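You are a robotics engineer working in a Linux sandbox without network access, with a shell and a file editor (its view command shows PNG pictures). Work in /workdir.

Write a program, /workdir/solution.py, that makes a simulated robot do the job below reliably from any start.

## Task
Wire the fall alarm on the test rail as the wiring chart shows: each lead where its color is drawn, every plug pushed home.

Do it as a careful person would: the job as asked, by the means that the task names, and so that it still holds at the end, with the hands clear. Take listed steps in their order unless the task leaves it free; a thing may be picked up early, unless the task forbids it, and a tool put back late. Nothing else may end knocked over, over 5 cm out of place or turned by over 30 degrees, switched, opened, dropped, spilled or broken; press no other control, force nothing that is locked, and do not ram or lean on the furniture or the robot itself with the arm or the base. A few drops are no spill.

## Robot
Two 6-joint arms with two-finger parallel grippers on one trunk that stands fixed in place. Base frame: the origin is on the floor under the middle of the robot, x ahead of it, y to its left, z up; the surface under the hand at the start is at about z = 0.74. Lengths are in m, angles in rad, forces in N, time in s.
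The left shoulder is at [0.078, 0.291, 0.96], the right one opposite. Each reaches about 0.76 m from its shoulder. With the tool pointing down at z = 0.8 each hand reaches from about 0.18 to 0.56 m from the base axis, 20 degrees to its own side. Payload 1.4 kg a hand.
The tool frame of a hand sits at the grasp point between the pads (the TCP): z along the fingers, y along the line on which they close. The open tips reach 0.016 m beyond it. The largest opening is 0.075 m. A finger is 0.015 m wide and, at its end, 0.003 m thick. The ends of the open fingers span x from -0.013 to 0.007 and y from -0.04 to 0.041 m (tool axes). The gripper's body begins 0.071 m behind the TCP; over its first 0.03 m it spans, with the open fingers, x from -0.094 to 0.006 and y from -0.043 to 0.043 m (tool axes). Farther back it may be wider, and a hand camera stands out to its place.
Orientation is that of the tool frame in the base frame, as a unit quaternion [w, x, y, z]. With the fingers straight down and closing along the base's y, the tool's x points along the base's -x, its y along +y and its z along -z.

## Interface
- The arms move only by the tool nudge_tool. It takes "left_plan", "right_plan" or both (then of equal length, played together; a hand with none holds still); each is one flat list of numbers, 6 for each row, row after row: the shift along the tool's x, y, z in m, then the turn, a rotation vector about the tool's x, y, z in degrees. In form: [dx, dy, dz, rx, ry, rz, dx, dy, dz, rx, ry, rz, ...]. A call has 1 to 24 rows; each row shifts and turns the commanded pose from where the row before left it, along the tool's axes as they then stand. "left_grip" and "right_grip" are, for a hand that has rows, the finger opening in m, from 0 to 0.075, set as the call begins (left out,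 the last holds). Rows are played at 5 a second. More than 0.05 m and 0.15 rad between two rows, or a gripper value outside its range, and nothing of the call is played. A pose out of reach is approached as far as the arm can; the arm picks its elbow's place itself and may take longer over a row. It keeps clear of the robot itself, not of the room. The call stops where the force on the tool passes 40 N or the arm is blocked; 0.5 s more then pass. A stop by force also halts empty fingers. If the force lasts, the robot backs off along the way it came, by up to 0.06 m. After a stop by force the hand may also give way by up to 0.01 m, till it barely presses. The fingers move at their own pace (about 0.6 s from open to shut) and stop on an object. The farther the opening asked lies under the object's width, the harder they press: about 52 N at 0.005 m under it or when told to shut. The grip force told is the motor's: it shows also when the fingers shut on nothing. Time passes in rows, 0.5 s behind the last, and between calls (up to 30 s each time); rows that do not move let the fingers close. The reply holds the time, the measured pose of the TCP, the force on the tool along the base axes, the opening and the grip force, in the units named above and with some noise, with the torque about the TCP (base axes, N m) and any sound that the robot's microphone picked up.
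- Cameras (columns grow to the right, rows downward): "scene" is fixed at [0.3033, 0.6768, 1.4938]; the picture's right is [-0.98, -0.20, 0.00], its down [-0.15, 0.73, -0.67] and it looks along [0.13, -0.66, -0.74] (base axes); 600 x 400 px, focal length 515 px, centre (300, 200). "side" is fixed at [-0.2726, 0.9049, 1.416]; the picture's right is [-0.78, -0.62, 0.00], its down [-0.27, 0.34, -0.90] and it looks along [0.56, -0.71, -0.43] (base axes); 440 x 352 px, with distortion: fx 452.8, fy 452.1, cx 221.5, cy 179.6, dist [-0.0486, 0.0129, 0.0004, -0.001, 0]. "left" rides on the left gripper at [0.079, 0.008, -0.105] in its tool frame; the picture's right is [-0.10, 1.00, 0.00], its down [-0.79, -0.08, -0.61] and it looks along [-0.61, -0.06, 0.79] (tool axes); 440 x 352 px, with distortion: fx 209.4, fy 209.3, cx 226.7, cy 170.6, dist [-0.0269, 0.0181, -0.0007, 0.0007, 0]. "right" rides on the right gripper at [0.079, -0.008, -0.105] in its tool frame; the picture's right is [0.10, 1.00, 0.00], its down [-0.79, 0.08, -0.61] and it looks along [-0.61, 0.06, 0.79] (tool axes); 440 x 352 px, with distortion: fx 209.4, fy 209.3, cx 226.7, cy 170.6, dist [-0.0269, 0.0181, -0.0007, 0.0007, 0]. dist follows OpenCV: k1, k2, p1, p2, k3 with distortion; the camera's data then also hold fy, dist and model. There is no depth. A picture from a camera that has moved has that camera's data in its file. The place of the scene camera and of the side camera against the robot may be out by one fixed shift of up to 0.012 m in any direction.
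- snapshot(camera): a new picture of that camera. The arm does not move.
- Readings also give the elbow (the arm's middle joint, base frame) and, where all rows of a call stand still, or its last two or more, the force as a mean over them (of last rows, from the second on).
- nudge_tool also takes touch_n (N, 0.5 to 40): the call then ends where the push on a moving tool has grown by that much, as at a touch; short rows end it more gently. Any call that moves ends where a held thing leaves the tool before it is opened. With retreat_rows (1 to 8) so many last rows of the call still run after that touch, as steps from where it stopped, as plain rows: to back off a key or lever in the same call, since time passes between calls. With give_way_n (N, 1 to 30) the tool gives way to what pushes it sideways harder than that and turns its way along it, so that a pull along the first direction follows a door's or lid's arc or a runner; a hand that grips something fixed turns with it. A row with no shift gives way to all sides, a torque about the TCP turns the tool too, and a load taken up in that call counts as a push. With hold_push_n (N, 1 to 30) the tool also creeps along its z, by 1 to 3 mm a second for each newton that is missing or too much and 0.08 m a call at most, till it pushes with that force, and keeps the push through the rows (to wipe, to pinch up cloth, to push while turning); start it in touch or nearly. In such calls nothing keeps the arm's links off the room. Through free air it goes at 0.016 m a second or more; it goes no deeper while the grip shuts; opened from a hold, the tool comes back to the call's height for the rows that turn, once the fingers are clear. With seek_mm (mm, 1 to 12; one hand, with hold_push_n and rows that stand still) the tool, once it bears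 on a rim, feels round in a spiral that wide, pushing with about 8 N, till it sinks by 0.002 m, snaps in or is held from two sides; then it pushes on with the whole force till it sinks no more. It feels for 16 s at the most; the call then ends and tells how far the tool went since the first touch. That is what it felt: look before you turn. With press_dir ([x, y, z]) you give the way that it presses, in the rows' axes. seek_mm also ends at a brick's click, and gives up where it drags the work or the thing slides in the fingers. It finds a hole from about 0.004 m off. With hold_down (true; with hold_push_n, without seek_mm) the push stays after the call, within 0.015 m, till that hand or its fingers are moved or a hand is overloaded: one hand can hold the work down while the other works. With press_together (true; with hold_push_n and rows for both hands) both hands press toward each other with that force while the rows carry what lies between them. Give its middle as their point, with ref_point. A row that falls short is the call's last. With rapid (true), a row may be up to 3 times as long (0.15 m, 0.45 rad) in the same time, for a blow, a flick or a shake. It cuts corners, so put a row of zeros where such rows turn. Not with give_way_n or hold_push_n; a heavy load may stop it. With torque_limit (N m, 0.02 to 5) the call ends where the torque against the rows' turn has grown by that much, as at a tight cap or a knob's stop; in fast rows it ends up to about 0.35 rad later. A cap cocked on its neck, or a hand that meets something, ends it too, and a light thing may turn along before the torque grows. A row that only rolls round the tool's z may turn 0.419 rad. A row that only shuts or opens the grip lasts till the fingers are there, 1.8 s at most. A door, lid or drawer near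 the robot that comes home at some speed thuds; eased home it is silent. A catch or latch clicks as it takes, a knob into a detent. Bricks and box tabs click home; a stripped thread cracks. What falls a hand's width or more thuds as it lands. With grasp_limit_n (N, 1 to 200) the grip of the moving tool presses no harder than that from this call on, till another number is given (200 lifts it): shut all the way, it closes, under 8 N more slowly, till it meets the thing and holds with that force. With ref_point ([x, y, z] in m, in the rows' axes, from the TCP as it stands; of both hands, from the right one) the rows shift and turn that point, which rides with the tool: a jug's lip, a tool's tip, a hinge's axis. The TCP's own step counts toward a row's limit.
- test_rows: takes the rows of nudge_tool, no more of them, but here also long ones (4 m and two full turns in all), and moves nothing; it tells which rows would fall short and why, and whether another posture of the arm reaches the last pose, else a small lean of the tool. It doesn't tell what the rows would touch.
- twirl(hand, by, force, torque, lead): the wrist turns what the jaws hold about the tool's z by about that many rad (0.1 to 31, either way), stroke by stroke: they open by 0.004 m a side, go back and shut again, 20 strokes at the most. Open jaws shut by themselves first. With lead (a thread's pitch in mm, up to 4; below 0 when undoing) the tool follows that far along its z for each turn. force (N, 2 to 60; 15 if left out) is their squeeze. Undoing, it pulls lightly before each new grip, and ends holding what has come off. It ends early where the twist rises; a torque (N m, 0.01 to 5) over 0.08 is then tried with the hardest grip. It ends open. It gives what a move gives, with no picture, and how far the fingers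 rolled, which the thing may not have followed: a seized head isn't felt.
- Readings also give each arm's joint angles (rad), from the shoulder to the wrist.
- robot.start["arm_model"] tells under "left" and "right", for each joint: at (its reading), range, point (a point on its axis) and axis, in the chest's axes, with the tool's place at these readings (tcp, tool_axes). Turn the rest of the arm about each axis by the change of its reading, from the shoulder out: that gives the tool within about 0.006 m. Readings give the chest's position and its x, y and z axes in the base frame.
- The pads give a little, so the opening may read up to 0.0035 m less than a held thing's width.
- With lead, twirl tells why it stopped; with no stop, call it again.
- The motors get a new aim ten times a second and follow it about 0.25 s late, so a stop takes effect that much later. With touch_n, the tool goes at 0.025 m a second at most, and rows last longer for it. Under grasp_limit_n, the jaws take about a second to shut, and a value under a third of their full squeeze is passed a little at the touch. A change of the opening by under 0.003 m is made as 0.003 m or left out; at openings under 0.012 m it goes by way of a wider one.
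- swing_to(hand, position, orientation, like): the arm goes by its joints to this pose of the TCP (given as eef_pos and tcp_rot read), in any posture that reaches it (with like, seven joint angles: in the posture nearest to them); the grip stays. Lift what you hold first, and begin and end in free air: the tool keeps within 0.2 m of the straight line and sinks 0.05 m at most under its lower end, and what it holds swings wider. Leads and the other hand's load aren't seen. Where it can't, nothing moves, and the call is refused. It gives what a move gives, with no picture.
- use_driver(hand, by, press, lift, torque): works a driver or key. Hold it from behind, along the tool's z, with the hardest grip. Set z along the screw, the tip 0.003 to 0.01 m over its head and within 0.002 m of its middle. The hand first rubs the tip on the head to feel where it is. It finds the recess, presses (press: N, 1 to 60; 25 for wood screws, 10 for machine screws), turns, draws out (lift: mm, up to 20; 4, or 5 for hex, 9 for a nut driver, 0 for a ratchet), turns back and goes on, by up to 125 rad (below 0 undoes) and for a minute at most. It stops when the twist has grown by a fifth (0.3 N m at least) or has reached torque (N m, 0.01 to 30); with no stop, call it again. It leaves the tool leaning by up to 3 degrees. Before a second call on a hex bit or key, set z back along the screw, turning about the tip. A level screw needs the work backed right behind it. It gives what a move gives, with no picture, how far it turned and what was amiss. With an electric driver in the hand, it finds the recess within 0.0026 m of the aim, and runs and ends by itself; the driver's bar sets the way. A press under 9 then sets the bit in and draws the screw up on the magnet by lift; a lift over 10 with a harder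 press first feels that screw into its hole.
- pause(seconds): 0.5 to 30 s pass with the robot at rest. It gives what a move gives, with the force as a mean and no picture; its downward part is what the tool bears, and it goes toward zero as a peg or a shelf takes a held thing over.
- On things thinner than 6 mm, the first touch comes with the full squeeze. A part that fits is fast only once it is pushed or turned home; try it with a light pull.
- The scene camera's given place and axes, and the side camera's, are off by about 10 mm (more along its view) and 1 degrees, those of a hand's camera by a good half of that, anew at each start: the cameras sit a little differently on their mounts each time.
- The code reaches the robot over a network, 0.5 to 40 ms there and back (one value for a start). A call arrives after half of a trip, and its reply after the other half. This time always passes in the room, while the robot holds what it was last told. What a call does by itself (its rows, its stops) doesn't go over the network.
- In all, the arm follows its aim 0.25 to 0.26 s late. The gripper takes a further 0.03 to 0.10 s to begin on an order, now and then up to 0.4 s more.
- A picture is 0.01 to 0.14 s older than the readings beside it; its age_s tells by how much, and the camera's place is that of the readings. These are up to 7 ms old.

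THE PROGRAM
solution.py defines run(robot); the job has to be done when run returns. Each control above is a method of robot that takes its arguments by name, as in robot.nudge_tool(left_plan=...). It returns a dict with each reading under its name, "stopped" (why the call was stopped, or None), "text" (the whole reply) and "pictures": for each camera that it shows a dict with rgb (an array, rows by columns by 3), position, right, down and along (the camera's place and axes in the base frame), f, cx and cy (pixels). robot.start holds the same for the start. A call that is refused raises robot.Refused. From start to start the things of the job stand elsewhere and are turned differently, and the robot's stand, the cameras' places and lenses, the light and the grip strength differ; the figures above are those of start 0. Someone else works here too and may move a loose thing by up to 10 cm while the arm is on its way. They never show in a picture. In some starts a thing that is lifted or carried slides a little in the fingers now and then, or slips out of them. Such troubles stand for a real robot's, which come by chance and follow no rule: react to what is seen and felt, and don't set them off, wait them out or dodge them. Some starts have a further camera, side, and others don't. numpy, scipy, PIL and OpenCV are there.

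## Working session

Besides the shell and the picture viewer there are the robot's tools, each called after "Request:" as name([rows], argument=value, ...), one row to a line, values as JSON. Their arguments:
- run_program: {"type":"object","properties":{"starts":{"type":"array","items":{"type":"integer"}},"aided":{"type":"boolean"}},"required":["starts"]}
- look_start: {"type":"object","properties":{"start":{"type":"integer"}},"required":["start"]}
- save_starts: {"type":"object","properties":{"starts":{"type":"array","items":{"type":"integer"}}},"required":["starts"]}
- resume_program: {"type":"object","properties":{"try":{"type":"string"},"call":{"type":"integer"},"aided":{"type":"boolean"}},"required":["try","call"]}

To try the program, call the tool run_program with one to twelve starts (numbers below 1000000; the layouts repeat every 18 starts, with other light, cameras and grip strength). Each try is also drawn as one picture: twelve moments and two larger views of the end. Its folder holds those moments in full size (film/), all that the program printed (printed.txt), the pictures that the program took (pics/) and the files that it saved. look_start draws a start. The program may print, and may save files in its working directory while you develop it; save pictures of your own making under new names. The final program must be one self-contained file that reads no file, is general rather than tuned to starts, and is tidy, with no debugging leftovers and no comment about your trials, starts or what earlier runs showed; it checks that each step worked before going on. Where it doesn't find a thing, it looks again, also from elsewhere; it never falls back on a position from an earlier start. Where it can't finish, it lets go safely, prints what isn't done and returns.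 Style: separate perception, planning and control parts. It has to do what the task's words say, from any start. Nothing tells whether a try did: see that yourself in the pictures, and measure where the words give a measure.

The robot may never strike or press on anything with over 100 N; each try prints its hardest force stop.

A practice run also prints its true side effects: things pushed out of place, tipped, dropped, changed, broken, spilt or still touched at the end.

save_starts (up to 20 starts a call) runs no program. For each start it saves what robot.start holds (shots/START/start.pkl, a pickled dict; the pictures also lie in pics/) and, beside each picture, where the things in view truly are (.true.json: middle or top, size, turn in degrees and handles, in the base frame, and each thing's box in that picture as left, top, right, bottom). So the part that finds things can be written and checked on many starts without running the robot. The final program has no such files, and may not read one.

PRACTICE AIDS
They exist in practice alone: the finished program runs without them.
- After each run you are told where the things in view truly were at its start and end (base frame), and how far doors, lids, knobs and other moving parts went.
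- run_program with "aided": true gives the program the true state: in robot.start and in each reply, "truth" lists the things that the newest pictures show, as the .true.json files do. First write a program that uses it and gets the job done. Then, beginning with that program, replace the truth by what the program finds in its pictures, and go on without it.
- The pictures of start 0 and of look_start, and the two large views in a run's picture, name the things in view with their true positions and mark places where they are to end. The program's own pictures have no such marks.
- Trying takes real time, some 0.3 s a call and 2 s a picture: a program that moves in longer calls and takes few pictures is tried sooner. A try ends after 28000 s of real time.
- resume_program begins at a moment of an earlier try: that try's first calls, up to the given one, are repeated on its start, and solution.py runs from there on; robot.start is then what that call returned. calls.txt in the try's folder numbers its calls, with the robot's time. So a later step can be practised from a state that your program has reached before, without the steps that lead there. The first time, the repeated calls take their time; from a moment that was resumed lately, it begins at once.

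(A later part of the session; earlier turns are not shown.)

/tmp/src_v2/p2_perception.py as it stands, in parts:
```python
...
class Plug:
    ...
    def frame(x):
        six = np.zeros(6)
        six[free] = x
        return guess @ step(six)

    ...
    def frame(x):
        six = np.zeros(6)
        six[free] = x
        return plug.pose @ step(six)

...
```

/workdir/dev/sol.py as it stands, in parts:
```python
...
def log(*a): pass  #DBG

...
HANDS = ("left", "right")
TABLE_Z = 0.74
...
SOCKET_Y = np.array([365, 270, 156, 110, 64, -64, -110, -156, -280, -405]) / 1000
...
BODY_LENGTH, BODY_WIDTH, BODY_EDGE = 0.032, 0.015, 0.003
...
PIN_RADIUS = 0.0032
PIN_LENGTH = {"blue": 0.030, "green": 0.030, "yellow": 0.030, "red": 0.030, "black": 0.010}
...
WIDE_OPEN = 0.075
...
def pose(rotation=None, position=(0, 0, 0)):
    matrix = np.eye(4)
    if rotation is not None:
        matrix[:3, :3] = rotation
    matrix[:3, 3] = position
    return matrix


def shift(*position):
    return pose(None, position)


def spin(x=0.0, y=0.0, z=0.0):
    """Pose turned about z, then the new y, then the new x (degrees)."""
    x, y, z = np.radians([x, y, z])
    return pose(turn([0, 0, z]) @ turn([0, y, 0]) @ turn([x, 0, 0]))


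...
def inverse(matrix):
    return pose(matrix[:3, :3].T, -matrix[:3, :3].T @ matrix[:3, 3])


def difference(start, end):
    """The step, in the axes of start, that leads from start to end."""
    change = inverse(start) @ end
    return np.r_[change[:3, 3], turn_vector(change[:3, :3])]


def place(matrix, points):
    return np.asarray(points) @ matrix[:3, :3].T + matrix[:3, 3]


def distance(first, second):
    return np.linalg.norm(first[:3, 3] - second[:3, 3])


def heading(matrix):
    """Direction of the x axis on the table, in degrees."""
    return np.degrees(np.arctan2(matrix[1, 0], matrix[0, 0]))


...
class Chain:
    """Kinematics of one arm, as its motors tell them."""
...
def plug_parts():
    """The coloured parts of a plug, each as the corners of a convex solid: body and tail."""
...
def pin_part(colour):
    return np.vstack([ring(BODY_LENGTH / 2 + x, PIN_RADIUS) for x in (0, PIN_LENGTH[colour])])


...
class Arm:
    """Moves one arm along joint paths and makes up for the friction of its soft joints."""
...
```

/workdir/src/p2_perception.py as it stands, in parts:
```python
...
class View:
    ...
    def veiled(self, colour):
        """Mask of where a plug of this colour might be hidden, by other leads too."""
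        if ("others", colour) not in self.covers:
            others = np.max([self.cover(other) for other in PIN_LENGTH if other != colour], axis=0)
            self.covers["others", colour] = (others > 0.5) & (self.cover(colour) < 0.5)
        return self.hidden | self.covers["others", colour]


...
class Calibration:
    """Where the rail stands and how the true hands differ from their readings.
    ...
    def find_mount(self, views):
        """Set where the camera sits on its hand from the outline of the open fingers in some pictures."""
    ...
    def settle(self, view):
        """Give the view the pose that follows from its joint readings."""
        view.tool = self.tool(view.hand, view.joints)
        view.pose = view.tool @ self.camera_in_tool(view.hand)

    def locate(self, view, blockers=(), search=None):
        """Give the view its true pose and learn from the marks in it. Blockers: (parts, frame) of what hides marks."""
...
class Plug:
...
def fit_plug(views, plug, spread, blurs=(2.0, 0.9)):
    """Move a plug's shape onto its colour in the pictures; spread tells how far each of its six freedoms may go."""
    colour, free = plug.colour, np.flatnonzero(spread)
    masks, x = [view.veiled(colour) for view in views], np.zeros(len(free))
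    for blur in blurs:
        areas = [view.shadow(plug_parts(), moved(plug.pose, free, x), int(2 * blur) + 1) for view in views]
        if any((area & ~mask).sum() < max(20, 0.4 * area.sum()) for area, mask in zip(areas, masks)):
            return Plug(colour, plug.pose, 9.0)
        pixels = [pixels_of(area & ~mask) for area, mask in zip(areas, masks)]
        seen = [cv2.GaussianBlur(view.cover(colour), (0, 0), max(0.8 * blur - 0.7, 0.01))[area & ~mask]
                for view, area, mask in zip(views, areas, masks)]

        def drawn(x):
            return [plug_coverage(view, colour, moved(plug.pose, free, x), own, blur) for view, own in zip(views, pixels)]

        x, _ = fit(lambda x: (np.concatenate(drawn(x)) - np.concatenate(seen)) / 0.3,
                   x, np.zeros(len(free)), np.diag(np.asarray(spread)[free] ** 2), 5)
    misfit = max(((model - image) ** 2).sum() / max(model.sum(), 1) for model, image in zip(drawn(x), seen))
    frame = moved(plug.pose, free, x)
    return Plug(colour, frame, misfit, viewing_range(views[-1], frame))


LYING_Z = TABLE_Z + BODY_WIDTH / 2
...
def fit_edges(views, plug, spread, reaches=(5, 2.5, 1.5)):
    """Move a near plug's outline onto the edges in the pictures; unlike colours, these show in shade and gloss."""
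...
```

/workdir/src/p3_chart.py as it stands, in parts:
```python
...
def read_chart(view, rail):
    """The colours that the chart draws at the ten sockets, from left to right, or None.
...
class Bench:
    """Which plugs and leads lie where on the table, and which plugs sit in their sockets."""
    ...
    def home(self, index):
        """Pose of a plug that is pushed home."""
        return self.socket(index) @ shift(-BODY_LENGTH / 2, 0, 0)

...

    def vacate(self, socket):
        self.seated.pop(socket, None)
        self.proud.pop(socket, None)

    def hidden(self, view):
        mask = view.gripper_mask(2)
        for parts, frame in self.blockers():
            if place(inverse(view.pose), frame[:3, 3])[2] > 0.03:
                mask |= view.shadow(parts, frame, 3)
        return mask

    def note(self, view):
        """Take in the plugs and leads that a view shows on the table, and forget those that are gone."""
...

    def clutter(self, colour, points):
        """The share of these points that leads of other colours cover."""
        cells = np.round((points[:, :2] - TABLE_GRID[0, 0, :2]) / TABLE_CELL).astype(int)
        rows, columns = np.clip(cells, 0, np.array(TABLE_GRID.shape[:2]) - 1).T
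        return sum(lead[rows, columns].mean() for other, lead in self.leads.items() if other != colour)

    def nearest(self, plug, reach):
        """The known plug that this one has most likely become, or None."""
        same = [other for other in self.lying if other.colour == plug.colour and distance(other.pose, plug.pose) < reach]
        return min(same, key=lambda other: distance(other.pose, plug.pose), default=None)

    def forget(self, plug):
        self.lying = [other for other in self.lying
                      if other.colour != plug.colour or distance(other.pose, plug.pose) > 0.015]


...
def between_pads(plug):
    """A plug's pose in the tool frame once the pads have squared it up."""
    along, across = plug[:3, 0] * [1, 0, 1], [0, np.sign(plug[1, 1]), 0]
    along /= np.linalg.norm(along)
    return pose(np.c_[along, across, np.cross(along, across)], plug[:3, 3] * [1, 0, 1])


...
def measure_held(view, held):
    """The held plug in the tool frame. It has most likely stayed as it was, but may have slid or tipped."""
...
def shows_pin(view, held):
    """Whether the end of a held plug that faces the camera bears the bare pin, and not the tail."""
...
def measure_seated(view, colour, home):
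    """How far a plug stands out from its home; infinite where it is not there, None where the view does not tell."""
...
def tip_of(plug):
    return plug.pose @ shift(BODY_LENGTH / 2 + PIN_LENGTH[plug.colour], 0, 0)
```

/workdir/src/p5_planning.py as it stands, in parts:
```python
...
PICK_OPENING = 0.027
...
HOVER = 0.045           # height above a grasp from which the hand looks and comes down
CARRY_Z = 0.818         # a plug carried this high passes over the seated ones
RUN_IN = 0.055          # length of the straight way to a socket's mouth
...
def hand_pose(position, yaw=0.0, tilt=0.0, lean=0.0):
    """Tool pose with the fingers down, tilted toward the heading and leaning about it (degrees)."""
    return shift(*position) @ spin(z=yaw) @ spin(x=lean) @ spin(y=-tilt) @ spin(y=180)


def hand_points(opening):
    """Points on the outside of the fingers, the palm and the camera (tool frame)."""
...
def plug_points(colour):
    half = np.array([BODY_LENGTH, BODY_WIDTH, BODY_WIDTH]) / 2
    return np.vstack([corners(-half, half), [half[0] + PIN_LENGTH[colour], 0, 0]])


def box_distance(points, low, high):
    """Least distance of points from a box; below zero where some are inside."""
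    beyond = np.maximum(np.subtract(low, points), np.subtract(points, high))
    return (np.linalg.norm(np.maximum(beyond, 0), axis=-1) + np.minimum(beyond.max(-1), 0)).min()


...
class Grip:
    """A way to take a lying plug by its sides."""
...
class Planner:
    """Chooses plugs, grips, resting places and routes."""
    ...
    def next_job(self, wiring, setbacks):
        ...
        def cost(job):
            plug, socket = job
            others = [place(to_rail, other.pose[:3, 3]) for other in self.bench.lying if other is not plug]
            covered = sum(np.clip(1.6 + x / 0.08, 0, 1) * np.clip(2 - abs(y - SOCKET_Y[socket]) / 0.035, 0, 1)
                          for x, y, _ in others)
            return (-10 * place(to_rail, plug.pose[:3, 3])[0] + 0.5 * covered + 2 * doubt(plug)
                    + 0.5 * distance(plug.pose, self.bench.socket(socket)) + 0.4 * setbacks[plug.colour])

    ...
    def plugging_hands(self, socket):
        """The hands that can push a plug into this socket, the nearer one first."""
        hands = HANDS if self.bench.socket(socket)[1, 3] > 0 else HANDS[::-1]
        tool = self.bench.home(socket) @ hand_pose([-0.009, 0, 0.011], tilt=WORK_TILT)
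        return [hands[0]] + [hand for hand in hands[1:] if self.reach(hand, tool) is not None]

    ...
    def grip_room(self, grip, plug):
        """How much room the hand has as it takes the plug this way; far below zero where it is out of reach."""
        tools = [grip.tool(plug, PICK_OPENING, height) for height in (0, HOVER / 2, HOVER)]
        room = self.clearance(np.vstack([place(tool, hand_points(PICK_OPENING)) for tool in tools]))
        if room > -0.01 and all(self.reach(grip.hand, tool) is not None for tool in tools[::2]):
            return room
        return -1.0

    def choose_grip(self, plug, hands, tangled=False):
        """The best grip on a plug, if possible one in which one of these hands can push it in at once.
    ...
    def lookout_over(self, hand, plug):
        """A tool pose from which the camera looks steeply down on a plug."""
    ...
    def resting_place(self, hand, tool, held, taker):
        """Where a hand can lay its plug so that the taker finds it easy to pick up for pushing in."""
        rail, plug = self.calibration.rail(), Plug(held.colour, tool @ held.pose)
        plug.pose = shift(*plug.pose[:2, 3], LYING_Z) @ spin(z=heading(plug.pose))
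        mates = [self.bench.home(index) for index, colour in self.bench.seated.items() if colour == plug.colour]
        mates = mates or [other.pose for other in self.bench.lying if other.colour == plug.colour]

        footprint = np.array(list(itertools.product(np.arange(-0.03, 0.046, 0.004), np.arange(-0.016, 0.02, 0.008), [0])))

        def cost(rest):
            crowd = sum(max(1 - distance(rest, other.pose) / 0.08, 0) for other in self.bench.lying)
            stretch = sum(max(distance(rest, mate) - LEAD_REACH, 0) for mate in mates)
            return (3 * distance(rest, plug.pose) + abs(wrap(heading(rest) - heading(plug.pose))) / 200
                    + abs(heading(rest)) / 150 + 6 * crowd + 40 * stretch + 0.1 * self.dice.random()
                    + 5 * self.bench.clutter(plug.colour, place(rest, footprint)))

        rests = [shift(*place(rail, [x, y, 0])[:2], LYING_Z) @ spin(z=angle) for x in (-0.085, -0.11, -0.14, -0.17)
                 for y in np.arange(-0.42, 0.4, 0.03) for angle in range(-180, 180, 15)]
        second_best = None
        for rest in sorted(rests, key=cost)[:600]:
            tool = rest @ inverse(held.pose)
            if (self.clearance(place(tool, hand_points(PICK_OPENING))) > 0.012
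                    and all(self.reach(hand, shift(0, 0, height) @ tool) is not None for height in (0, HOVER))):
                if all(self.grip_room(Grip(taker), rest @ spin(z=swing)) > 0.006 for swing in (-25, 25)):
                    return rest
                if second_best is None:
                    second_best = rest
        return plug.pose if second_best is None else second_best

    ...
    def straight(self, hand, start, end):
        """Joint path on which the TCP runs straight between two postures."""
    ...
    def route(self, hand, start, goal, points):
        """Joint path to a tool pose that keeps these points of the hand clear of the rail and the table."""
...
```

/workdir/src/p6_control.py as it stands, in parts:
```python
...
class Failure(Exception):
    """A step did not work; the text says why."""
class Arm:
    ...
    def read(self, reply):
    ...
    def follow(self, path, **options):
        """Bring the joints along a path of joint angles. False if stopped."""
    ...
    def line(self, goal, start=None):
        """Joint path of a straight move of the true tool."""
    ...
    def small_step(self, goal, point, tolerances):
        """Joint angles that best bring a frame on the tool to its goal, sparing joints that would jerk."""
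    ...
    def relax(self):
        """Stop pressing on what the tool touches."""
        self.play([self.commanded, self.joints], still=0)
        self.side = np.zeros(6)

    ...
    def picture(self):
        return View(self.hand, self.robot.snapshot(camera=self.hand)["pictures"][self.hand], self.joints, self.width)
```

```bash
cd /workdir; python3 - <<'E'
s=open('src/p2_perception.py').read()
s=s.replace('''    colour, free = plug.colour, np.flatnonzero(spread)
    masks, x = [view.veiled(colour) for view in views], np.zeros(len(free))
''','''    colour, free = plug.colour, np.flatnonzero(spread)
    masks, x = [view.veiled(colour) for view in views], np.zeros(len(free))
''')
s=s.replace('''        if any((area & ~mask).sum() < max(20, 0.4 * area.sum()) for area, mask in zip(areas, masks)):
''','''        if all((area & ~mask).sum() < max(20, 0.4 * area.sum()) for area, mask in zip(areas, masks)):
''')
s=s.replace('''    misfit = max(((model - image) ** 2).sum() / max(model.sum(), 1) for''','''    misfit = max(((model - image) ** 2).sum() / max(model.sum(), 30) for''')
open('src/p2_perception.py','w').write(s)

s=open('src/p3_chart.py').read()
s=s.replace('''    def vacate(self, socket):
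        self.seated.pop(socket, None)
        self.proud.pop(socket, None)

''','')
s=s.replace('''    def clutter(self''','''    def note_socket(self, view, socket, tolerance):
        """Take in whether a view shows a plug in this socket, and whether it stands out by more than the tolerance."""
        gap = measure_seated(view, self.seated[socket], self.home(socket))
        log("   socket", socket, gap)  #DBG
        if gap is not None:
            self.proud.pop(socket, None)
            if gap == np.inf:
                del self.seated[socket]
            elif gap > tolerance:
                self.proud[socket] = gap

    def clutter(self''')
open('src/p3_chart.py','w').write(s)

s=open('src/p5_planning.py').read()
s=s.replace("+ 0.4 * setbacks[plug.colour])","+ 0.6 * len(setbacks(plug)))")
open('src/p5_planning.py','w').write(s)
E
cat > src/p7_job.py <<'E'


class Tangled(Failure):
    """The fingers have caught a lead beside the plug."""


class Worker:
    """One arm with its camera, and what it can do with a plug."""

    # Where the pin aims, beside and above the socket's middle, on each try.
    AIMS = np.array([[0, 0], [0, 0], [0, 2], [0, -2], [2, 0], [-2, 0]]) / 1000
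    # Forces ahead and down (N), stroke after stroke.
    STROKES = ((8, 3), (20, 6), (20, 10), (20, 15), (20, 10), (27, 12), (33, 14))
    LAST_STROKE = (17, 6)
    TOLERANCES = np.r_[0.003, 0.0007, 0.0007, np.radians([3, 1, 1])]
    HOME_GAP = 0.003        # the pictures cannot tell a smaller gap from none

    def __init__(self, arm, bench, planner):
        self.arm, self.hand, self.bench, self.planner = arm, arm.hand, bench, planner
        self.calibration = arm.calibration
        self.held = None        # the plug in the fingers, in the tool frame

    # ---- moving and looking ----

    def travel(self, goal, opening=None):
        """Go to a tool pose by a way through free air."""
        points = hand_points(max(self.arm.width, opening or 0))
        if self.held:
            points = np.vstack([points, place(self.held.pose, plug_points(self.held.colour))])
        for _ in range(1 if self.held else 2):
            if self.arm.follow(self.planner.route(self.hand, self.arm.joints, goal, points), opening=opening, still=5):
                return
            self.check_grip()
        raise Failure(f"the {self.hand} arm is blocked")

    def move(self, goal, **options):
        """Go straight to a tool pose."""
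        if not self.arm.follow(self.arm.line(goal), **options):
            self.check_grip()
            raise Failure(f"the {self.hand} arm was stopped")

    def look(self):
        view, blockers = self.arm.picture(), self.bench.blockers()
        if self.held:
            blockers.append((plug_parts() + [pin_part(self.held.colour)], self.arm.tool() @ self.held.pose))
        before = self.arm.tool()  #DBG
        self.calibration.locate(view, blockers)
        view.hidden = self.bench.hidden(view)
        log("   look", self.hand, len(view.marks), difference(before, self.arm.tool()) * S)  #DBG
        return view

    def check_grip(self):
        if self.held and self.arm.width < PIN_RADIUS:
            self.held = None
            raise Failure("the plug has slipped out")

    def check_held(self):
        """Measure the plug in the fingers anew."""
        self.check_grip()
        view = self.look()
        before = self.held  #DBG
        self.held = measure_held(view, self.held)
        log("   held", difference(before.pose, self.held.pose) * S, "misfit %.2f width %.4f" % (self.held.misfit, self.arm.width))  #DBG
        return view

    def tip_from(self, frame):
        """Where the tip of the held plug is, as a step from a frame."""
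        return difference(frame, self.arm.tool() @ tip_of(self.held))

    def tool_for(self, tip):
        return tip @ inverse(tip_of(self.held))

    def can_push(self, socket):
        return self.arm.width > BODY_WIDTH - 0.003 and self.planner.can_push(self.hand, self.held, socket)

    # ---- picking up and laying down ----

    def look_over(self, plug):
        """Look steeply down on a plug. Gives the plug as it lies now, and the view."""
        self.travel(self.planner.lookout_over(self.hand, plug), PICK_OPENING)
        view = self.look()
        self.bench.note(view)
        seen = self.bench.nearest(plug, 0.04)
        if seen is None:
            raise Failure("the plug is no longer where it was")
        return seen, view

    def pick_up(self, plug, grip, overview):
        """Take a lying plug and lift it. With the view from above, the one from its end tells its height and slope."""
        self.travel(grip.tool(plug.pose, PICK_OPENING, HOVER), PICK_OPENING)
        view = self.look()
        self.calibration.settle(overview)
        self.bench.forget(plug)
        seen = fit_plug([overview, view], plug, [0.004, 0.003, 0.005, 0.15, 0.2, 0.1], blurs=(4, 2, 0.9))
        log("   seen", difference(plug.pose, seen.pose) * S, "misfit %.2f" % seen.misfit)  #DBG
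        if seen.misfit > 0.25 or self.planner.grip_room(grip, seen.pose) < -0.004:
            self.bench.note(view)
            raise Failure("the plug does not lie as it seemed to")
        plug = self.take(seen, grip, view)
        self.move(grip.tool(plug.pose, PICK_OPENING, max(CARRY_Z - plug.pose[2, 3], HOVER)), pace=0.02)
        view = self.check_held()
        if grip.fit_for_work and shows_pin(view, self.held):
            log("   REVERSED")  #DBG
            self.held.pose = self.held.pose @ spin(z=180)

    def take(self, guess, grip, view):
        """Come down on a plug, watching it on the way, and close the fingers. Gives it as it lay."""
        views, above = [view], self.arm.tool()
        try:
            for height, pace in ((0.02, 0.01), (0, 0.004)):
                self.move(grip.tool(self.triangulate(views, guess).pose, PICK_OPENING, height), pace=pace)
                views.append(self.look())
            plug = self.triangulate(views, guess)
            sink = self.arm.tool()[2, 3] - grip.tool(plug.pose, BODY_WIDTH)[2, 3]
            log("   hand off", (inverse(plug.pose) @ self.arm.tool() - inverse(plug.pose) @ grip.tool(plug.pose, PICK_OPENING))[:3, 3] * 1e3)  #DBG
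            if sink > 0.0015:
                self.move(shift(0, 0, -min(sink, 0.004)) @ self.arm.tool(), still=2)
            held = Plug(plug.colour, between_pads(inverse(self.arm.tool()) @ plug.pose))
            self.arm.grip(0)
            log("   closed %.4f" % self.arm.width, held.pose[:3, 3] * 1e3)  #DBG
            if self.arm.width < (PIN_RADIUS if grip.along else BODY_WIDTH - 0.003):
                raise Failure("the fingers have missed the plug")
            if self.arm.width > BODY_WIDTH + (0.01 if grip.along else 0):
                raise Tangled("the fingers did not close flat on the plug")
        except Failure:
            self.arm.grip(PICK_OPENING)
            self.move(above, pace=0.02)
            self.bench.note(self.look())
            raise
        self.held = held
        return plug

    def triangulate(self, views, guess):
        for view in views:
            self.calibration.settle(view)
        plug = fit_edges(views, guess, [0.004, 0.004, 0.003 if len(views) > 1 else 0, 0.03, 0.02, 0.1])
        log("   lying", difference(guess.pose, plug.pose) * S, "misfit %.2f" % plug.misfit)  #DBG
        return plug if plug.misfit < 0.7 else guess

    def lay_down(self, taker):
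        """Put the held plug down on the table, where the hand named will find it easy to take."""
        rest = self.planner.resting_place(self.hand, self.arm.tool(), self.held, taker)
        log("  lay down at", place(inverse(self.calibration.rail()), rest[:3, 3]) * 1e3, heading(rest))  #DBG
        try:
            self.travel(shift(0, 0, CARRY_Z - LYING_Z) @ rest @ inverse(self.held.pose))
        except Failure:
            if not self.held:
                raise
            rest = laid_flat(self.arm.tool() @ self.held.pose)
        self.check_held()
        tool = rest @ inverse(self.held.pose)
        lowest = place(tool, hand_points(PICK_OPENING))[:, 2].min()
        tool = shift(0, 0, max(TABLE_Z + 0.002 - lowest, 0.001)) @ tool
        if self.arm.follow(self.arm.line(shift(0, 0, 0.015) @ tool), pace=0.015, still=0):
            self.arm.follow(self.arm.line(tool), pace=0.004)
        self.bench.lying.append(Plug(self.held.colour, rest, 0.1, 0.5))
        self.bench.note(self.let_go(shift(0, 0, HOVER + 0.015)))

    def let_go(self, away):
        """Open the fingers, shift the hand away and look at what it has left."""
        self.held = None
        self.arm.grip(PICK_OPENING)
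        self.move(away @ self.arm.tool(), pace=0.02)
        return self.look()

    # ---- plugging in ----

    def plug_in(self, socket):
        """Carry the held plug to its socket, push it home and let go."""
        mouth = self.bench.socket(socket)
        self.travel(self.tool_for(shift(0, 0, CARRY_Z - mouth[2, 3]) @ mouth @ shift(-RUN_IN, 0, 0)))
        for aim in self.AIMS:
            self.check_held()
            if not self.can_push(socket):
                raise Failure("the plug has moved in the fingers")
            self.line_up(socket, aim)
            if self.push(socket) or not self.draw_back(socket):
                return self.leave(socket, self.HOME_GAP if self.arm.snapped else -np.inf)
        raise Failure("the plug does not find its socket")

    def press_home(self, socket):
        """Take hold of a plug that stands out of its socket, and push it again."""
        plug = Plug(self.bench.seated[socket], self.bench.home(socket) @ shift(-self.bench.proud[socket], 0, 0))
        grip = Grip(self.hand)
        self.travel(shift(-0.012, 0, HOVER) @ grip.tool(plug.pose, PICK_OPENING), PICK_OPENING)
        self.take(plug, grip, self.look())
        self.push(socket)
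        self.leave(socket, self.HOME_GAP if self.arm.snapped else self.HOME_GAP / 2)

    def line_up(self, socket, aim):
        """Lead the pin along the socket's axis, measuring and correcting, until its tip has entered."""
        def mouth(depth):
            return self.bench.socket(socket) @ shift(depth, *aim)

        def creep(depth, **options):
            self.arm.follow([self.arm.small_step(mouth(depth), tip_of(self.held), self.TOLERANCES)], **options)
            log("   at", depth, self.tip_from(mouth(0)) * S, self.arm.force)  #DBG

        self.move(self.tool_for(mouth(-RUN_IN)), pace=0.02, still=0)
        self.move(self.tool_for(mouth(-0.028)), pace=0.012)
        log("   at -28", self.tip_from(mouth(0)) * S)  #DBG
        for depth in (-0.019, -0.012, -0.007, -0.004, -0.003, -0.002):
            if depth in (-0.019, -0.007):
                self.check_held()
            error = self.tip_from(mouth(0))
            if error[0] > -0.008 and np.hypot(*error[1:3]) < 0.0008:
                break
            creep(depth, pace=0.004, still=3)
        self.check_grip()
        creep(min(0.008, PIN_LENGTH[self.held.colour] / 2), pace=0.0012, still=1)

    def stroke(self, mouth, feed, force, down):
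        """One stroke along a socket's axis, from where the plug would be if it sat straight. Below zero it pulls."""
        depth, beside = self.tip_from(mouth)[:2]
        self.arm.stroke(self.tool_for(mouth @ shift(depth, beside, 0)), tip_of(self.held)[:3, 3],
                        mouth[:3, 0] * np.sign(feed), abs(feed), force, down)
        log("   push", force, down, self.tip_from(mouth) * S, self.arm.force)  #DBG
        self.check_grip()

    def push(self, socket):
        """Push the pin in, harder from stroke to stroke, until it snaps. False where it has missed the hole."""
        mouth, length = self.bench.socket(socket), PIN_LENGTH[self.held.colour]
        self.arm.snapped = False
        for forces in self.STROKES:
            self.stroke(mouth, np.clip(length + 0.002 - self.tip_from(mouth)[0], 0.004, 0.012), *forces)
            if self.arm.snapped:
                self.stroke(mouth, 0.003, *self.LAST_STROKE)
                break
            tip = self.tip_from(mouth)
            if tip[0] < 0.002 + length / 4 or np.hypot(*tip[1:3]) > 0.006:
                return False
        return True

    def draw_back(self, socket):
        """Take the pin back from a socket, out of it if need be. False where it sticks fast."""
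        mouth = self.bench.socket(socket)
        for force in (4, 12, 20, 20, 26):
            if self.tip_from(mouth)[0] > 0.004:
                self.stroke(mouth, -0.012, force, 0)
        if self.tip_from(mouth)[0] > 0.004:
            return False
        self.arm.relax()
        self.move(shift(*-mouth[:3, 0] * (RUN_IN + self.tip_from(mouth)[0])) @ self.arm.tool(), pace=0.01)
        return True

    def leave(self, socket, tolerance):
        """Let go of a plug in a socket, and see whether it is home."""
        self.arm.relax()
        self.bench.seated[socket] = self.held.colour
        if not self.arm.snapped:
            self.bench.proud[socket] = max(-self.tip_from(self.bench.home(socket) @ tip_of(Plug(self.held.colour, np.eye(4))))[0], 0)
        log("  left", socket, "snapped" if self.arm.snapped else "NOT SNAPPED")  #DBG
        view = self.let_go(shift(-0.012, 0, HOVER))
        self.bench.note_socket(view, socket, tolerance)
        self.bench.note(view)


# ======================================================================================
# The job
# ======================================================================================

class Job:
    """Finds the rail, the chart and the plugs, and then joins one plug after the other to its socket."""

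    SIDE = {"left": 1, "right": -1}
    # Places of the TCP: x, y to the hand's own side, z, tilt.
    PARKED = (0.27, 0.42, 1.0, 0)
    LOOKOUTS = [(0.34, 0.15, 0.93, 25), (0.34, 0.04, 0.93, 25), (0.29, 0.10, 0.92, 0),
                (0.29, 0.33, 0.92, 0), (0.34, 0.32, 0.93, 25)]
    WIDE_SEARCH = dict(reach=(0.14, 0.04), depths=np.arange(-0.07, 0.071, 0.01), rolls=(-4, -2, 0, 2, 4),
                       yaws=(-8, -4, 0, 4, 8))
    NARROW_SEARCH = dict(reach=(0.02, 0.02), depths=(-0.01, 0, 0.01), rolls=(-1.5, 0, 1.5), yaws=(0,))
    MOST_STEPS, MOST_PRESSES = 60, 3

    def __init__(self, robot):
        self.calibration = Calibration(robot.start, {hand: Chain(robot.start, hand) for hand in HANDS})
        self.bench = Bench(self.calibration)
        self.planner = Planner(self.calibration, self.bench)
        self.workers = {hand: Worker(Arm(robot, hand, self.calibration), self.bench, self.planner) for hand in HANDS}
        self.wiring = None
        self.parked = set()
        self.failures = []          # each with the plug that it befell
        self.presses = Counter()    # socket: how often its plug has been pushed again

    def lookout(self, hand, x, y, z, tilt):
        return hand_pose([x, self.SIDE[hand] * y, z], tilt=tilt)

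    def park(self, hand):
        if hand not in self.parked:
            self.workers[hand].travel(self.lookout(hand, *self.PARKED))
            self.parked.add(hand)

    def use(self, hand):
        """The worker of this hand, with the other one out of its way."""
        self.park(HANDS[1 - HANDS.index(hand)])
        self.parked.discard(hand)
        return self.workers[hand]

    # ---- getting to know the bench ----

    def survey(self):
        """Gauge both arms on the rail, read the chart and find the plugs."""
        views = []
        for hand in HANDS:
            worker, own = self.use(hand), []
            for lookout in self.LOOKOUTS:
                worker.move(self.lookout(hand, *lookout), opening=WIDE_OPEN, still=5)
                own.append(worker.arm.picture())
            self.calibration.find_mount(own)
            located = 0
            for view in sorted(own, key=lambda view: -view.read_pose[0, 2]):
                search = (self.WIDE_SEARCH, self.NARROW_SEARCH, self.NARROW_SEARCH, None)[min(located, 3)]
                located += self.calibration.locate(view, search=search)
            log("survey", hand, [len(view.marks) for view in own], self.calibration.state[:4] * 1000)  #DBG
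            if located < 2:
                raise Failure(f"the {hand} hand's camera does not find the rail")
            self.wiring = self.wiring or self.find_wiring(worker)
            views += own
        if not self.wiring:
            raise Failure("the wiring chart cannot be read")
        for view in views:
            self.calibration.settle(view)
            self.bench.note(view)

    def find_wiring(self, worker):
        for y, z, tilt in ((0.12, 1.02, 46), (0.03, 1.0, 52), (0.2, 1.04, 42)):
            worker.travel(self.lookout(worker.hand, self.calibration.rail()[0, 3] - 0.08, y, z, tilt))
            wiring = read_chart(worker.look(), self.calibration.rail())
            log("chart", wiring)  #DBG
            if wiring:
                return wiring
        return None

    def setbacks(self, plug):
        """What has gone wrong with a plug at the place where it now lies."""
        return [failure for failure, other in self.failures
                if other.colour == plug.colour and distance(other.pose, plug.pose) < 0.03]

    def next_job(self):
        """The plug and socket to join next. Where none is known, or only a hopeless one, the table is searched."""
        job = self.planner.next_job(self.wiring, self.setbacks)
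        for hand, lookout in itertools.product(sorted(HANDS, key=lambda hand: hand in self.parked), self.LOOKOUTS):
            if job and len(self.setbacks(job[0])) % 4 != 3:
                break
            worker = self.use(hand)
            worker.travel(self.lookout(hand, *lookout), WIDE_OPEN)
            self.bench.note(worker.look())
            job = self.planner.next_job(self.wiring, self.setbacks)
        return job

    def inspect(self):
        """Look at every socket once more."""
        for hand in sorted(HANDS, key=lambda hand: hand in self.parked):
            worker, rail = self.use(hand), self.calibration.rail()
            for y in (0.11, 0.32):
                worker.travel(hand_pose(place(rail, [-0.06, self.SIDE[hand] * y, 0.13]), tilt=10), WIDE_OPEN)
                view = worker.look()
                for socket in list(self.bench.seated):
                    if abs(SOCKET_Y[socket] - self.SIDE[hand] * y) < 0.1:
                        self.bench.note_socket(view, socket, worker.HOME_GAP)

    # ---- the whole ----

    def join(self, plug, socket):
        """One step toward getting this plug into this socket."""
        hands = self.planner.plugging_hands(socket)
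        tangled = sum(isinstance(failure, Tangled) for failure in self.setbacks(plug)) % 3 > 0
        grip = self.planner.choose_grip(plug, hands, tangled)
        log("JOIN", plug.colour, socket, place(inverse(self.calibration.rail()), plug.pose[:3, 3]) * 1e3, "%.0f" % heading(plug.pose), "t=%.0f" % max(w.arm.reply["clock"] for w in self.workers.values()))  #DBG
        plug, overview = self.use(grip.hand if grip else HANDS[int(plug.pose[1, 3] < 0)]).look_over(plug)
        grip = self.planner.choose_grip(plug, hands, tangled)
        log("  over", place(inverse(self.calibration.rail()), plug.pose[:3, 3]) * 1e3, "%.0f misfit %.2f" % (heading(plug.pose), plug.misfit), grip and tuple(vars(grip).values()))  #DBG
        if grip is None:
            raise Failure("the plug is out of reach")
        worker = self.use(grip.hand)
        try:
            worker.pick_up(plug, grip, overview)
            if grip.hand in hands and not grip.along and worker.can_push(socket):
                worker.plug_in(socket)
        finally:
            if worker.held:
                worker.lay_down(hands[0])

    def press_again(self, socket):
        self.presses[socket] += 1
        log("PRESS", socket, self.bench.proud[socket])  #DBG
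        hands = self.planner.plugging_hands(socket)
        self.use(hands[(self.presses[socket] - 1) % len(hands)]).press_home(socket)

    def to_press(self):
        return [socket for socket in self.bench.proud if self.presses[socket] < self.MOST_PRESSES]

    def work(self):
        self.survey()
        for _ in range(self.MOST_STEPS):
            job = None
            try:
                if self.to_press():
                    self.press_again(self.to_press()[0])
                elif len(self.bench.seated) < len(SOCKET_Y):
                    job = self.next_job()
                    if job is None:
                        return
                    self.join(*job)
                else:
                    self.inspect()
                    if len(self.bench.seated) == len(SOCKET_Y) and not self.to_press():
                        return
            except Failure as failure:
                log("FAILURE", failure)  #DBG
                if job:
                    self.failures.append((failure, job[0]))

    def left_to_do(self):
        """What is not done, in words."""
        return [f"the plug in socket {socket + 1} is not home" if socket in self.bench.seated
                else f"socket {socket + 1} has no plug" for socket in range(len(SOCKET_Y))
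                if socket not in self.bench.seated or socket in self.bench.proud]

    def withdraw(self):
        for hand, worker in self.workers.items():
            if worker.held:
                worker.let_go(shift(-0.012, 0, HOVER))
            self.park(hand)


def run(robot):
    job = Job(robot)
    for task in (job.work, job.withdraw):
        try:
            task()
        except Failure as failure:
            print("Stopped:", failure)
    if job.left_to_do():
        print("Not done:", "; ".join(job.left_to_do()))
    print("failures", [(str(f)[-22:], p.colour) for f, p in job.failures], dict(job.presses), "t=%.0f" % max(w.arm.reply["clock"] for w in job.workers.values()))  #DBG
E
python3 - <<'E'
s=open('/workdir/src/p7_job.py').read()
s=s.replace('''            self.bench.proud[socket] = max(-self.tip_from(self.bench.home(socket) @ tip_of(Plug(self.held.colour, np.eye(4))))[0], 0)
''','''            self.bench.proud[socket] = PIN_LENGTH[self.held.colour] - self.tip_from(self.bench.socket(socket))[0]
''')
open('/workdir/src/p7_job.py','w').write(s)
s=open('/workdir/src/p5_planning.py').read()
s=s.replace('''        rail, plug = self.calibration.rail(), Plug(held.colour, tool @ held.pose)
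        plug.pose = shift(*plug.pose[:2, 3], LYING_Z) @ spin(z=heading(plug.pose))
''','''        rail, plug = self.calibration.rail(), Plug(held.colour, laid_flat(tool @ held.pose))
''')
s=s.replace('''def box_distance(''','''def laid_flat(plug):
    """The pose of a plug that is put straight down on the table."""
    return shift(*plug[:2, 3], LYING_Z) @ spin(z=heading(plug))


def box_distance(''')
open('/workdir/src/p5_planning.py','w').write(s)
E
cd /workdir; dev/build.sh dev
```

```text
(no output)
```

Request:
run_program(starts=[2], aided=true)

```text
start 2: the program ran to its end; ended at 824 s after 444 calls; force stops 0; side effects: none; picture: runs/014_start2/film.png
truly, at the start (base frame, m): blue lead middle [0.312, 0.247, 0.743]; blue plug middle [0.309, 0.114, 0.747], turned 168.0 degrees; blue plug middle [0.26, 0.124, 0.747], turned 168.0 degrees; green lead middle [0.462, 0.363, 0.743]; green plug middle [0.465, 0.226, 0.747], turned 156.0 degrees; green plug middle [0.42, 0.246, 0.747], turned 156.0 degrees; yellow lead middle [0.296, -0.192, 0.743]; yellow plug middle [0.256, -0.065, 0.747], turned 7.0 degrees; yellow plug middle [0.305, -0.059, 0.747], turned 7.0 degrees; red lead middle [0.439, 0.079, 0.743]; red plug middle [0.438, -0.054, 0.747], turned 169.0 degrees; red plug middle [0.389, -0.045, 0.747], turned 169.0 degrees; black lead middle [0.378, -0.325, 0.743]; black plug middle [0.342, -0.207, 0.747], turned 5.0 degrees; black plug middle [0.392, -0.203, 0.747], turned 5.0 degrees
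truly, at the end (base frame, m): blue lead middle [0.425, 0.321, 0.76]; blue plug middle [0.48, 0.181, 0.78], turned -90.0 degrees; blue plug middle [0.48, 0.39, 0.78], turned -90.0 degrees; green lead middle [0.437, 0.264, 0.763]; green plug middle [0.48, 0.295, 0.78], turned -147.0 degrees; green plug middle [0.48, 0.135, 0.78], turned 90.0 degrees; yellow lead middle [0.367, -0.012, 0.757]; yellow plug middle [0.48, 0.089, 0.78], turned -90.0 degrees; yellow plug middle [0.48, -0.039, 0.78], turned -90.0 degrees; red lead middle [0.367, -0.151, 0.754]; red plug middle [0.48, -0.085, 0.78], turned -90.0 degrees; red plug middle [0.48, -0.255, 0.78], turned -90.0 degrees; black lead middle [0.389, -0.254, 0.765]; black plug middle [0.47, -0.379, 0.78], turned -92.0 degrees; black plug middle [0.47, -0.131, 0.78], turned -90.0 degrees
failures [('s have missed the plug', 'black'), ('s have missed the plug', 'red'), ('no longer where it was', 'green'), ('ot lie as it seemed to', 'green')] {} t=824
```

```bash
cd /workdir; grep -E "JOIN|over|FAILURE|left [0-9] [sN]|STOP|heard|lay down|closed|seen|push|socket|REV|tail" runs/014_start2/log.txt | cut -c1-130 | head -150
```

```text
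24 JOIN green 3 [-14.  209.4 -32. ] -114 t=42
27   over [-14.5 210.9 -32. ] -114 misfit 0.03 ('left', 0, 17, 0, 0.0)
30    seen [ 0.1 -1.  -0.9  5.1 -4.7 -1.2] misfit 0.03
36    closed 0.0143 [ 1.5  0.  16.8]
38   lay down at [-110.  330.  -32.] 0.0
45 JOIN red 6 [-44.6 -65.7 -32. ] -101 t=86
47   over [-44.5 -68.4 -32. ] -101 misfit 0.03 ('left', 20, 12, 0, 0.0)
49    seen [-0.5 -0.6  1.6  3.1 -2.5 -0.6] misfit 0.03
55    closed 0.0143 [ 1.2 -0.  16. ]
57   lay down at [-85.  30. -32.] 0.0
64 JOIN red 6 [-67.1 -37.7 -32. ] -50 t=121
67   over [-67.8 -36.8 -32. ] -49 misfit 0.06 ('right', 40, 0, 0, 0.0)
69    seen [ 0.5 -0.8 -1.1  6.6 -5.4  0.4] misfit 0.05
75    closed 0.0140 [ 0.3 -0.  14.8]
77    tail cover 0.99 of 136
89    push 8 3 [20.7  2.4 -0.6  1.  -0.3  0.1] [ 4.3  1.7 -2.6]
90    heard snap
90    push 20 6 [32.6  2.5 -0.2  0.3 -0.2 -0.1] [ 2.6  0.6 -0.8]
91    push 17 6 [33.   2.2 -0.6 -0.1 -0.1  0. ] [-0.4 -0.1  1. ]
92   left 6 snapped
95    socket 6 0.0
95 JOIN green 3 [-98.1 242.2 -32. ] -75 t=179
98   over [-99.  241.5 -31.9] -74 misfit 0.03 ('left', 40, 0, 0, 0.0)
100    seen [-2.  -0.8  0.2  0.5 -1.4 -0.7] misfit 0.04
105    closed 0.0143 [-1.5  0.  16. ]
107    tail cover 1.00 of 122
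118    push 8 3 [17.9 -1.3  0.1  0.1 -0.2 -0. ] [ 0.7 -0.8  0.5]
119    heard snap
119    push 20 6 [28.7 -2.3  0.1  0.4 -0.5  0.1] [ 0.5  1.1 -0.9]
120    push 17 6 [30.   0.4 -0.6  0.8  0.3 -0.1] [-6.9  1.5  5. ]
121   left 3 snapped
124    socket 3 -0.001
124 JOIN black 7 [ -90.6 -227.5  -32. ] 93 t=236
127   over [ -92.6 -228.8  -31.9] 95 misfit 0.03 ('right', 40, 0, 0, 0.0)
130    seen [ -1.9   0.   -2.4 -10.6  -8.8   1.7] misfit 0.09
136    closed 0.0000 [ 7.7  0.  29.8]
139 FAILURE the fingers have missed the plug
139 JOIN red 8 [ -64.9 -127.   -31.9] -18 t=261
142   over [ -64.8 -126.6  -31.9] -18 misfit 0.03 ('right', 40, 0, 0, 0.0)
144    seen [-0.3 -1.3  0.9  4.7 -2.3 -0.7] misfit 0.14
150    closed 0.0000 [14.5 -0.  32.9]
153 FAILURE the fingers have missed the plug
153 JOIN green 1 [-109.7  315.4  -31.9] -2 t=282
156 FAILURE the plug is no longer where it was
156 JOIN black 9 [-141.8 -232.7  -31.9] 94 t=290
159   over [-142.6 -233.1  -31.9] 95 misfit 0.02 ('right', 40, 0, 0, 0.0)
162    seen [ -1.8  -0.9  -2.   -9.  -10.    1.6] misfit 0.09
168    closed 0.0140 [ 3.4 -0.  16.2]
170    tail cover 1.00 of 115
182    push 8 3 [11.8 -0.3  0.4  0.1 -0.1  0.3] [-1.2 -0.2  3. ]
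183    heard snap
183    push 20 6 [16.   0.6  0.4 -0.  -0.5  0.2] [-2.5 -0.3  2.1]
184    push 17 6 [16.1  0.8 -0.1 -0.  -0.   0.1] [-6.8 -0.1  6.2]
185   left 9 snapped
188    socket 9 -0.002
188 JOIN red 8 [ -61.4 -132.2  -31.9] -20 t=350
190   over [ -61.7 -132.3  -31.9] -20 misfit 0.04 ('right', 40, 0, 0, 0.0)
192    seen [  3.5   0.1  -4.   -3.3 -12.2  -1.9] misfit 0.04
198    closed 0.0143 [ 3.5 -0.  14.9]
200    tail cover 0.99 of 123
214    push 8 3 [20.3 -0.2  0.5 -0.3 -0.6 -0.5] [ 1.6  1.1 -2. ]
215    push 20 6 [21.   0.  -2.  -0.2  1.3 -0.4] [-10.4  -0.4  10.5]
216    heard snap
216    push 20 10 [36.4  1.5  0.3 -0.  -1.6 -0.1] [ 8.5  0.7 -7.8]
217    push 17 6 [36.9  1.7 -1.1 -0.4 -0.3  0.1] [-4.7 -0.8  1.8]
218   left 8 snapped
221    socket 8 -0.0005
221 JOIN black 7 [-111.  -307.4  -31.9] 79 t=409
223   over [-111.8 -308.4  -31.9] 79 misfit 0.02 ('right', 40, 0, 0, 0.0)
225    seen [-0.9 -0.6 -2.4 -8.8 -9.9  0.3] misfit 0.09
230    closed 0.0140 [ 1.5 -0.  16.5]
232    tail cover 1.00 of 126
246    push 8 3 [ 6.9  0.9 -0.1 -0.7  0.6  0.2] [-3.4 -0.5  4.4]
247    heard snap
247    push 20 6 [11.9  1.5 -0.2 -0.  -0.3 -0. ] [-2.2 -0.8  2.5]
248    push 17 6 [12.4  0.9 -0.2 -0.4 -0.1 -0.1] [-3.8 -1.5  3.6]
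249   left 7 snapped
252    socket 7 -0.001
252 JOIN yellow 5 [-165.5 -142.5  -31.9] 110 t=466
254   over [-165.7 -141.7  -31.9] 109 misfit 0.06 ('right', 40, 0, 0, 0.0)
257    seen [ 0.8  0.1 -1.1 -4.2 -9.1  0.2] misfit 0.07
262    closed 0.0140 [-0.1  0.  14.5]
264    tail cover 1.00 of 134
277    push 8 3 [18.9  1.4  0.3  0.6 -0.7 -0. ] [1.1 0.9 0.5]
278    heard snap
278    push 20 6 [30.8  2.   0.1  0.2 -0.9 -0. ] [1.9 0.6 1. ]
279    push 17 6 [32.7 -0.6 -0.5 -0.4 -0.4 -0.3] [-4.  -0.9  4. ]
280   left 5 snapped
283    socket 5 -0.0015
283 JOIN blue 2 [-171.5  100.2  -31.9] -102 t=525
286   over [-173.4   99.7  -31.9] -103 misfit 0.03 ('left', 40, 0, 0, 0.0)
289    seen [ 0.2  0.6  0.2  5.4 -5.2  0.1] misfit 0.04
294    closed 0.0140 [ 1.1 -0.  13.3]
296    tail cover 0.99 of 130
309    push 8 3 [18.4 -2.2  0.4 -0.9 -0.7  0.1] [ 5.3 -1.2 -3.1]
310    heard snap
310    push 20 6 [30.1 -1.9  0.3  0.  -0.7  0.1] [ 2.7 -0.6 -1.9]
311    push 17 6 [31.   0.1 -0.1  0.4 -0.1 -0.1] [-2.  -0.5  0.4]
312   left 2 snapped
315    socket 2 -0.001
315 JOIN green 1 [-187.9  251.7  -31.9] -91 t=586
317   over [-192.1  249.   -31.9] -106 misfit 0.02 ('left', 20, 0, 0, 0.0)
320    seen [-1.4 -0.5 -0.1  0.  -3.8 -0.3] misfit 0.23
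325    closed 0.0143 [-0.1  0.  12.9]
327   lay down at [-170.   210.   -31.9] -75.0
334 JOIN green 1 [-179.6  208.5  -31.9] -103 t=616
336   over [-179.2  209.5  -31.9] -104 misfit 0.03 ('left', 40, 0, 0, 0.0)
339    seen [-1.8 -1.6  1.7 -4.3 -2.5  0.8] misfit 0.10
339 FAILURE the plug does not lie as it seemed to
339 JOIN blue 0 [-228.4  120.8  -31.9] -113 t=627
342   over [-228.7  120.5  -31.9] -113 misfit 0.03 ('left', 40, 0, 0, 0.0)
345    seen [-0.   0.4  0.4 -0.9 -4.  -0.3] misfit 0.04
350    closed 0.0140 [ 0.4  0.  13. ]
352    tail cover 1.00 of 130
366    push 8 3 [20.7  1.8  0.9  0.5 -1.2  0.2] [ 2.9  0.6 -1.5]
367    heard snap
367    push 20 6 [31.9 -0.3  0.8  0.1 -0.5 -0.1] [ 0.9  0.8 -1.2]
368    push 17 6 [32.3 -0.5  0.   0.3 -0.1 -0. ] [-6.4  0.3  5.3]
369   left 0 snapped
372    socket 0 -0.0015
372 JOIN green 1 [-178.3  210.4  -31.9] -104 t=690
374   over [-181.4  209.6  -31.9] -103 misfit 0.02 ('left', 40, 0, 0, 0.0)
377    seen [-0.8 -1.4  1.2 -2.1  0.8  0.2] misfit 0.05
382    closed 0.0140 [-0.6  0.  12.6]
384    tail cover 1.00 of 129
396    push 8 3 [14.3  0.3  0.8 -0.1 -0.8  0. ] [ 5.2 -0.7 -4.2]
397    heard snap
397    push 20 6 [30.   1.2  1.1 -0.1 -1.3  0.2] [ 4.4 -0.7 -2.7]
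398    push 17 6 [30.3  0.7  0.  -0.1  0.1  0.2] [-3.6 -0.   2.8]
399   left 1 snapped
402    socket 1 -0.002
402 JOIN yellow 4 [-247.1  -95.8  -31.9] 106 t=745
405   over [-246.1  -94.   -31.9] 105 misfit 0.03 ('right', 40, 0, 0, 0.0)
408    seen [-0.5  1.   1.8 -2.3 -7.2  1.1] misfit 0.05
413    closed 0.0140 [ 1.5 -0.  15.2]
415    tail cover 1.00 of 129
428    push 8 3 [14.3  0.6  0.9  0.2  0.1 -0.2] [-0.2  0.7  1.4]
429    heard snap
429    push 20 6 [31.3  1.8  1.1  0.5 -2.2 -0.3] [2.9 2.2 0.8]
430    push 17 6 [33.9 -0.6 -0.3 -1.  -1.  -0.2] [-3.5 -1.6  0.8]
431   left 4 snapped
434    socket 4 -0.003
436    socket 6 -0.0015
436    socket 7 -0.0015
436    socket 5 -0.0015
438    socket 9 -0.0005
438    socket 8 -0.001
441    socket 3 -0.0005
441    socket 2 -0.0005
441    socket 4 -0.002
```

```bash
cd /workdir; awk '($1>=127 && $1<=153) || ($1>=159 && $1<=170)|| ($1>=190 && $1<=200)' runs/014_start2/log.txt | cut -c1-150 | grep -v "look right 0"; (time python3 -m cProfile -o /tmp/prof dev/replay.py 014_start2) 2>&1 | tail -4; python3 -c "
import pstats; pstats.Stats('/tmp/prof').sort_stats('cumtime').print_stats(30)" | cut -c1-130 | tail -34; uptime
```

```text
127    look right 9 [ 0.6  1.  -1.1 -0.2  0.2  0. ]
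127   over [ -92.6 -228.8  -31.9] 95 misfit 0.03 ('right', 40, 0, 0, 0.0)
130    seen [ -1.9   0.   -2.4 -10.6  -8.8   1.7] misfit 0.09
130    lying [ 0.9  0.8  0.   5.8  2.6 -1.4] misfit 0.35
132    lying [ 6.5  2.1 -3.6  9.7 -0.9 -3. ] misfit 0.21
134    lying [ 7.1  2.1 -3.1 10.4  1.4 -2.4] misfit 0.27
134    hand off [-3.7 -6.7 14.1]
136    closed 0.0000 [ 7.7  0.  29.8]
139 FAILURE the fingers have missed the plug
139 JOIN red 8 [ -64.9 -127.   -31.9] -18 t=261
142    look right 7 [-0.6 -0.6  0.5  0.2 -0.1  0.2]
142   over [ -64.8 -126.6  -31.9] -18 misfit 0.03 ('right', 40, 0, 0, 0.0)
144    look right 9 [-0.5  0.1 -0.  -0.2 -0.1 -0.1]
144    seen [-0.3 -1.3  0.9  4.7 -2.3 -0.7] misfit 0.14
144    lying [ 0.4 -0.6 -0.  -2.3  3.4 -0.3] misfit 0.13
146    look right 8 [ 0.3  1.4 -1.2 -0.2 -0.1 -0.1]
146    lying [-1.   0.3  0.7 -2.4  3.5  0.2] misfit 0.41
148    look right 7 [-0.8  0.1 -0.7  0.  -0.2  0. ]
148    lying [ 9.  -0.9 -4.2 -3.  -1.3 -0.1] misfit 0.31
148    hand off [ 0.2  9.1 23.4]
150    closed 0.0000 [14.5 -0.  32.9]
153    look right 8 [ 1.3 -0.4  1.3  0.2  0.2 -0.1]
153 FAILURE the fingers have missed the plug
153 JOIN green 1 [-109.7  315.4  -31.9] -2 t=282
159    look right 8 [ 0.3 -0.2  0.   0.   0.2  0.1]
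159   over [-142.6 -233.1  -31.9] 95 misfit 0.02 ('right', 40, 0, 0, 0.0)
162    look right 5 [-0.1 -1.  -0.2  0.3 -0.1 -0.2]
162    seen [ -1.8  -0.9  -2.   -9.  -10.    1.6] misfit 0.09
162    lying [ 1.2  0.5  0.   4.5  3.5 -1.2] misfit 0.35
164    look right 4 [-0.4 -0.6  0.1 -0.   0.1 -0.1]
164    lying [ 4.6  0.8 -1.2  8.5  7.3 -1. ] misfit 0.15
166    look right 4 [ 0.3 -1.3 -0.5  0.2 -0.1  0.2]
166    lying [ 4.3 -0.4 -1.1  7.5  6.8 -1.5] misfit 0.23
166    hand off [1.3 0.8 3.4]
168    closed 0.0140 [ 3.4 -0.  16.2]
170    look right 5 [ 0.4  1.4  0.4 -0.2  0.1 -0.2]
170    held [3.  0.4 0.2 0.2 0.4 0.1] misfit 0.15 width 0.0140
170    tail cover 1.00 of 115
190    look right 9 [ 0.4 -0.1 -0.1  0.3  0.1 -0.2]
190   over [ -61.7 -132.3  -31.9] -20 misfit 0.04 ('right', 40, 0, 0, 0.0)
192    look right 9 [-0.9 -1.5  1.1  0.1 -0.1  0.2]
192    seen [  3.5   0.1  -4.   -3.3 -12.2  -1.9] misfit 0.04
192    lying [ 0.8  0.2 -0.   1.9  4.3  1.3] misfit 0.17
194    look right 8 [-0.5 -0.2  0.5  0.  -0.   0.1]
194    lying [ 4.   0.3 -1.5  0.7  2.7  0.7] misfit 0.24
196    look right 6 [ 0.9  1.4 -0.9 -0.2 -0.1 -0.1]
196    lying [1.6 1.5 0.4 2.5 4.8 1.2] misfit 0.39
196    hand off [1.8 0.  3.3]
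198    closed 0.0143 [ 3.5 -0.  14.9]
200    look right 10 [ 0.2 -1.3  0.9  0.4  0.1  0.1]
200    held [ 5.9  0.4 -0.1 -0.   2.9 -0.1] misfit 0.11 width 0.0143
200    tail cover 0.99 of 123

real	0m59.371s
user	0m58.649s
sys	0m1.004s

   ncalls  tottime  percall  cumtime  percall filename:lineno(function)
    127/1    0.020    0.000   59.261   59.261 {built-in method builtins.exec}
        1    0.000    0.000   59.261   59.261 dev/replay.py:1(<module>)
        1    0.007    0.007   59.187   59.187 dev/replay.py:4(replay)
        1    0.000    0.000   59.098   59.098 <string>:1768(run)
        1    0.001    0.001   59.071   59.071 <string>:1734(work)
   146/22    0.000    0.000   47.568    2.162 dev/replay.py:21(g)
       17    0.001    0.000   47.040    2.767 dev/replay.py:24(join)
       17    0.005    0.000   47.039    2.767 <string>:1705(join)
       46    0.002    0.000   22.559    0.490 <string>:1398(check_held)
   454218   20.439    0.000   20.439    0.000 {method 'reduce' of 'numpy.ufunc' objects}
       10    0.003    0.000   18.758    1.876 <string>:1509(plug_in)
       46    0.056    0.001   18.455    0.401 <string>:926(measure_held)
     2274    0.744    0.000   17.751    0.008 <string>:911(outline_support)
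       43    0.058    0.001   16.004    0.372 <string>:840(note)
       16    0.001    0.000   15.370    0.961 <string>:1429(pick_up)
     1271    0.107    0.000   14.265    0.011 <string>:149(fit)
      139    0.012    0.000   13.684    0.098 <string>:571(locate)
    22057    0.012    0.000   12.831    0.001 {method 'min' of 'numpy.ndarray' objects}
   113270    9.776    0.000   11.984    0.000 <string>:288(project)
      174    0.173    0.001   11.921    0.069 <string>:665(find_lying_plugs)
     6087    0.114    0.000   11.617    0.002 <string>:145(jacobian)
        1    0.000    0.000   11.317   11.317 <string>:1642(survey)
      499    0.086    0.000   10.555    0.021 <string>:637(fit_plug)
       10    0.001    0.000   10.465    1.046 <string>:1531(line_up)
      129    0.002    0.000    9.328    0.072 dev/replay.py:26(look)
      129    0.003    0.000    9.323    0.072 <string>:1383(look)
      161    0.019    0.000    8.900    0.055 <string>:693(fit_lying_plug)
    19011    0.133    0.000    8.841    0.000 <string>:304(sample)
    18163    0.031    0.000    8.481    0.000 <string>:649(drawn)


 17:11:33 up  3:33,  0 users,  load average: 0.64, 0.20, 0.13
```

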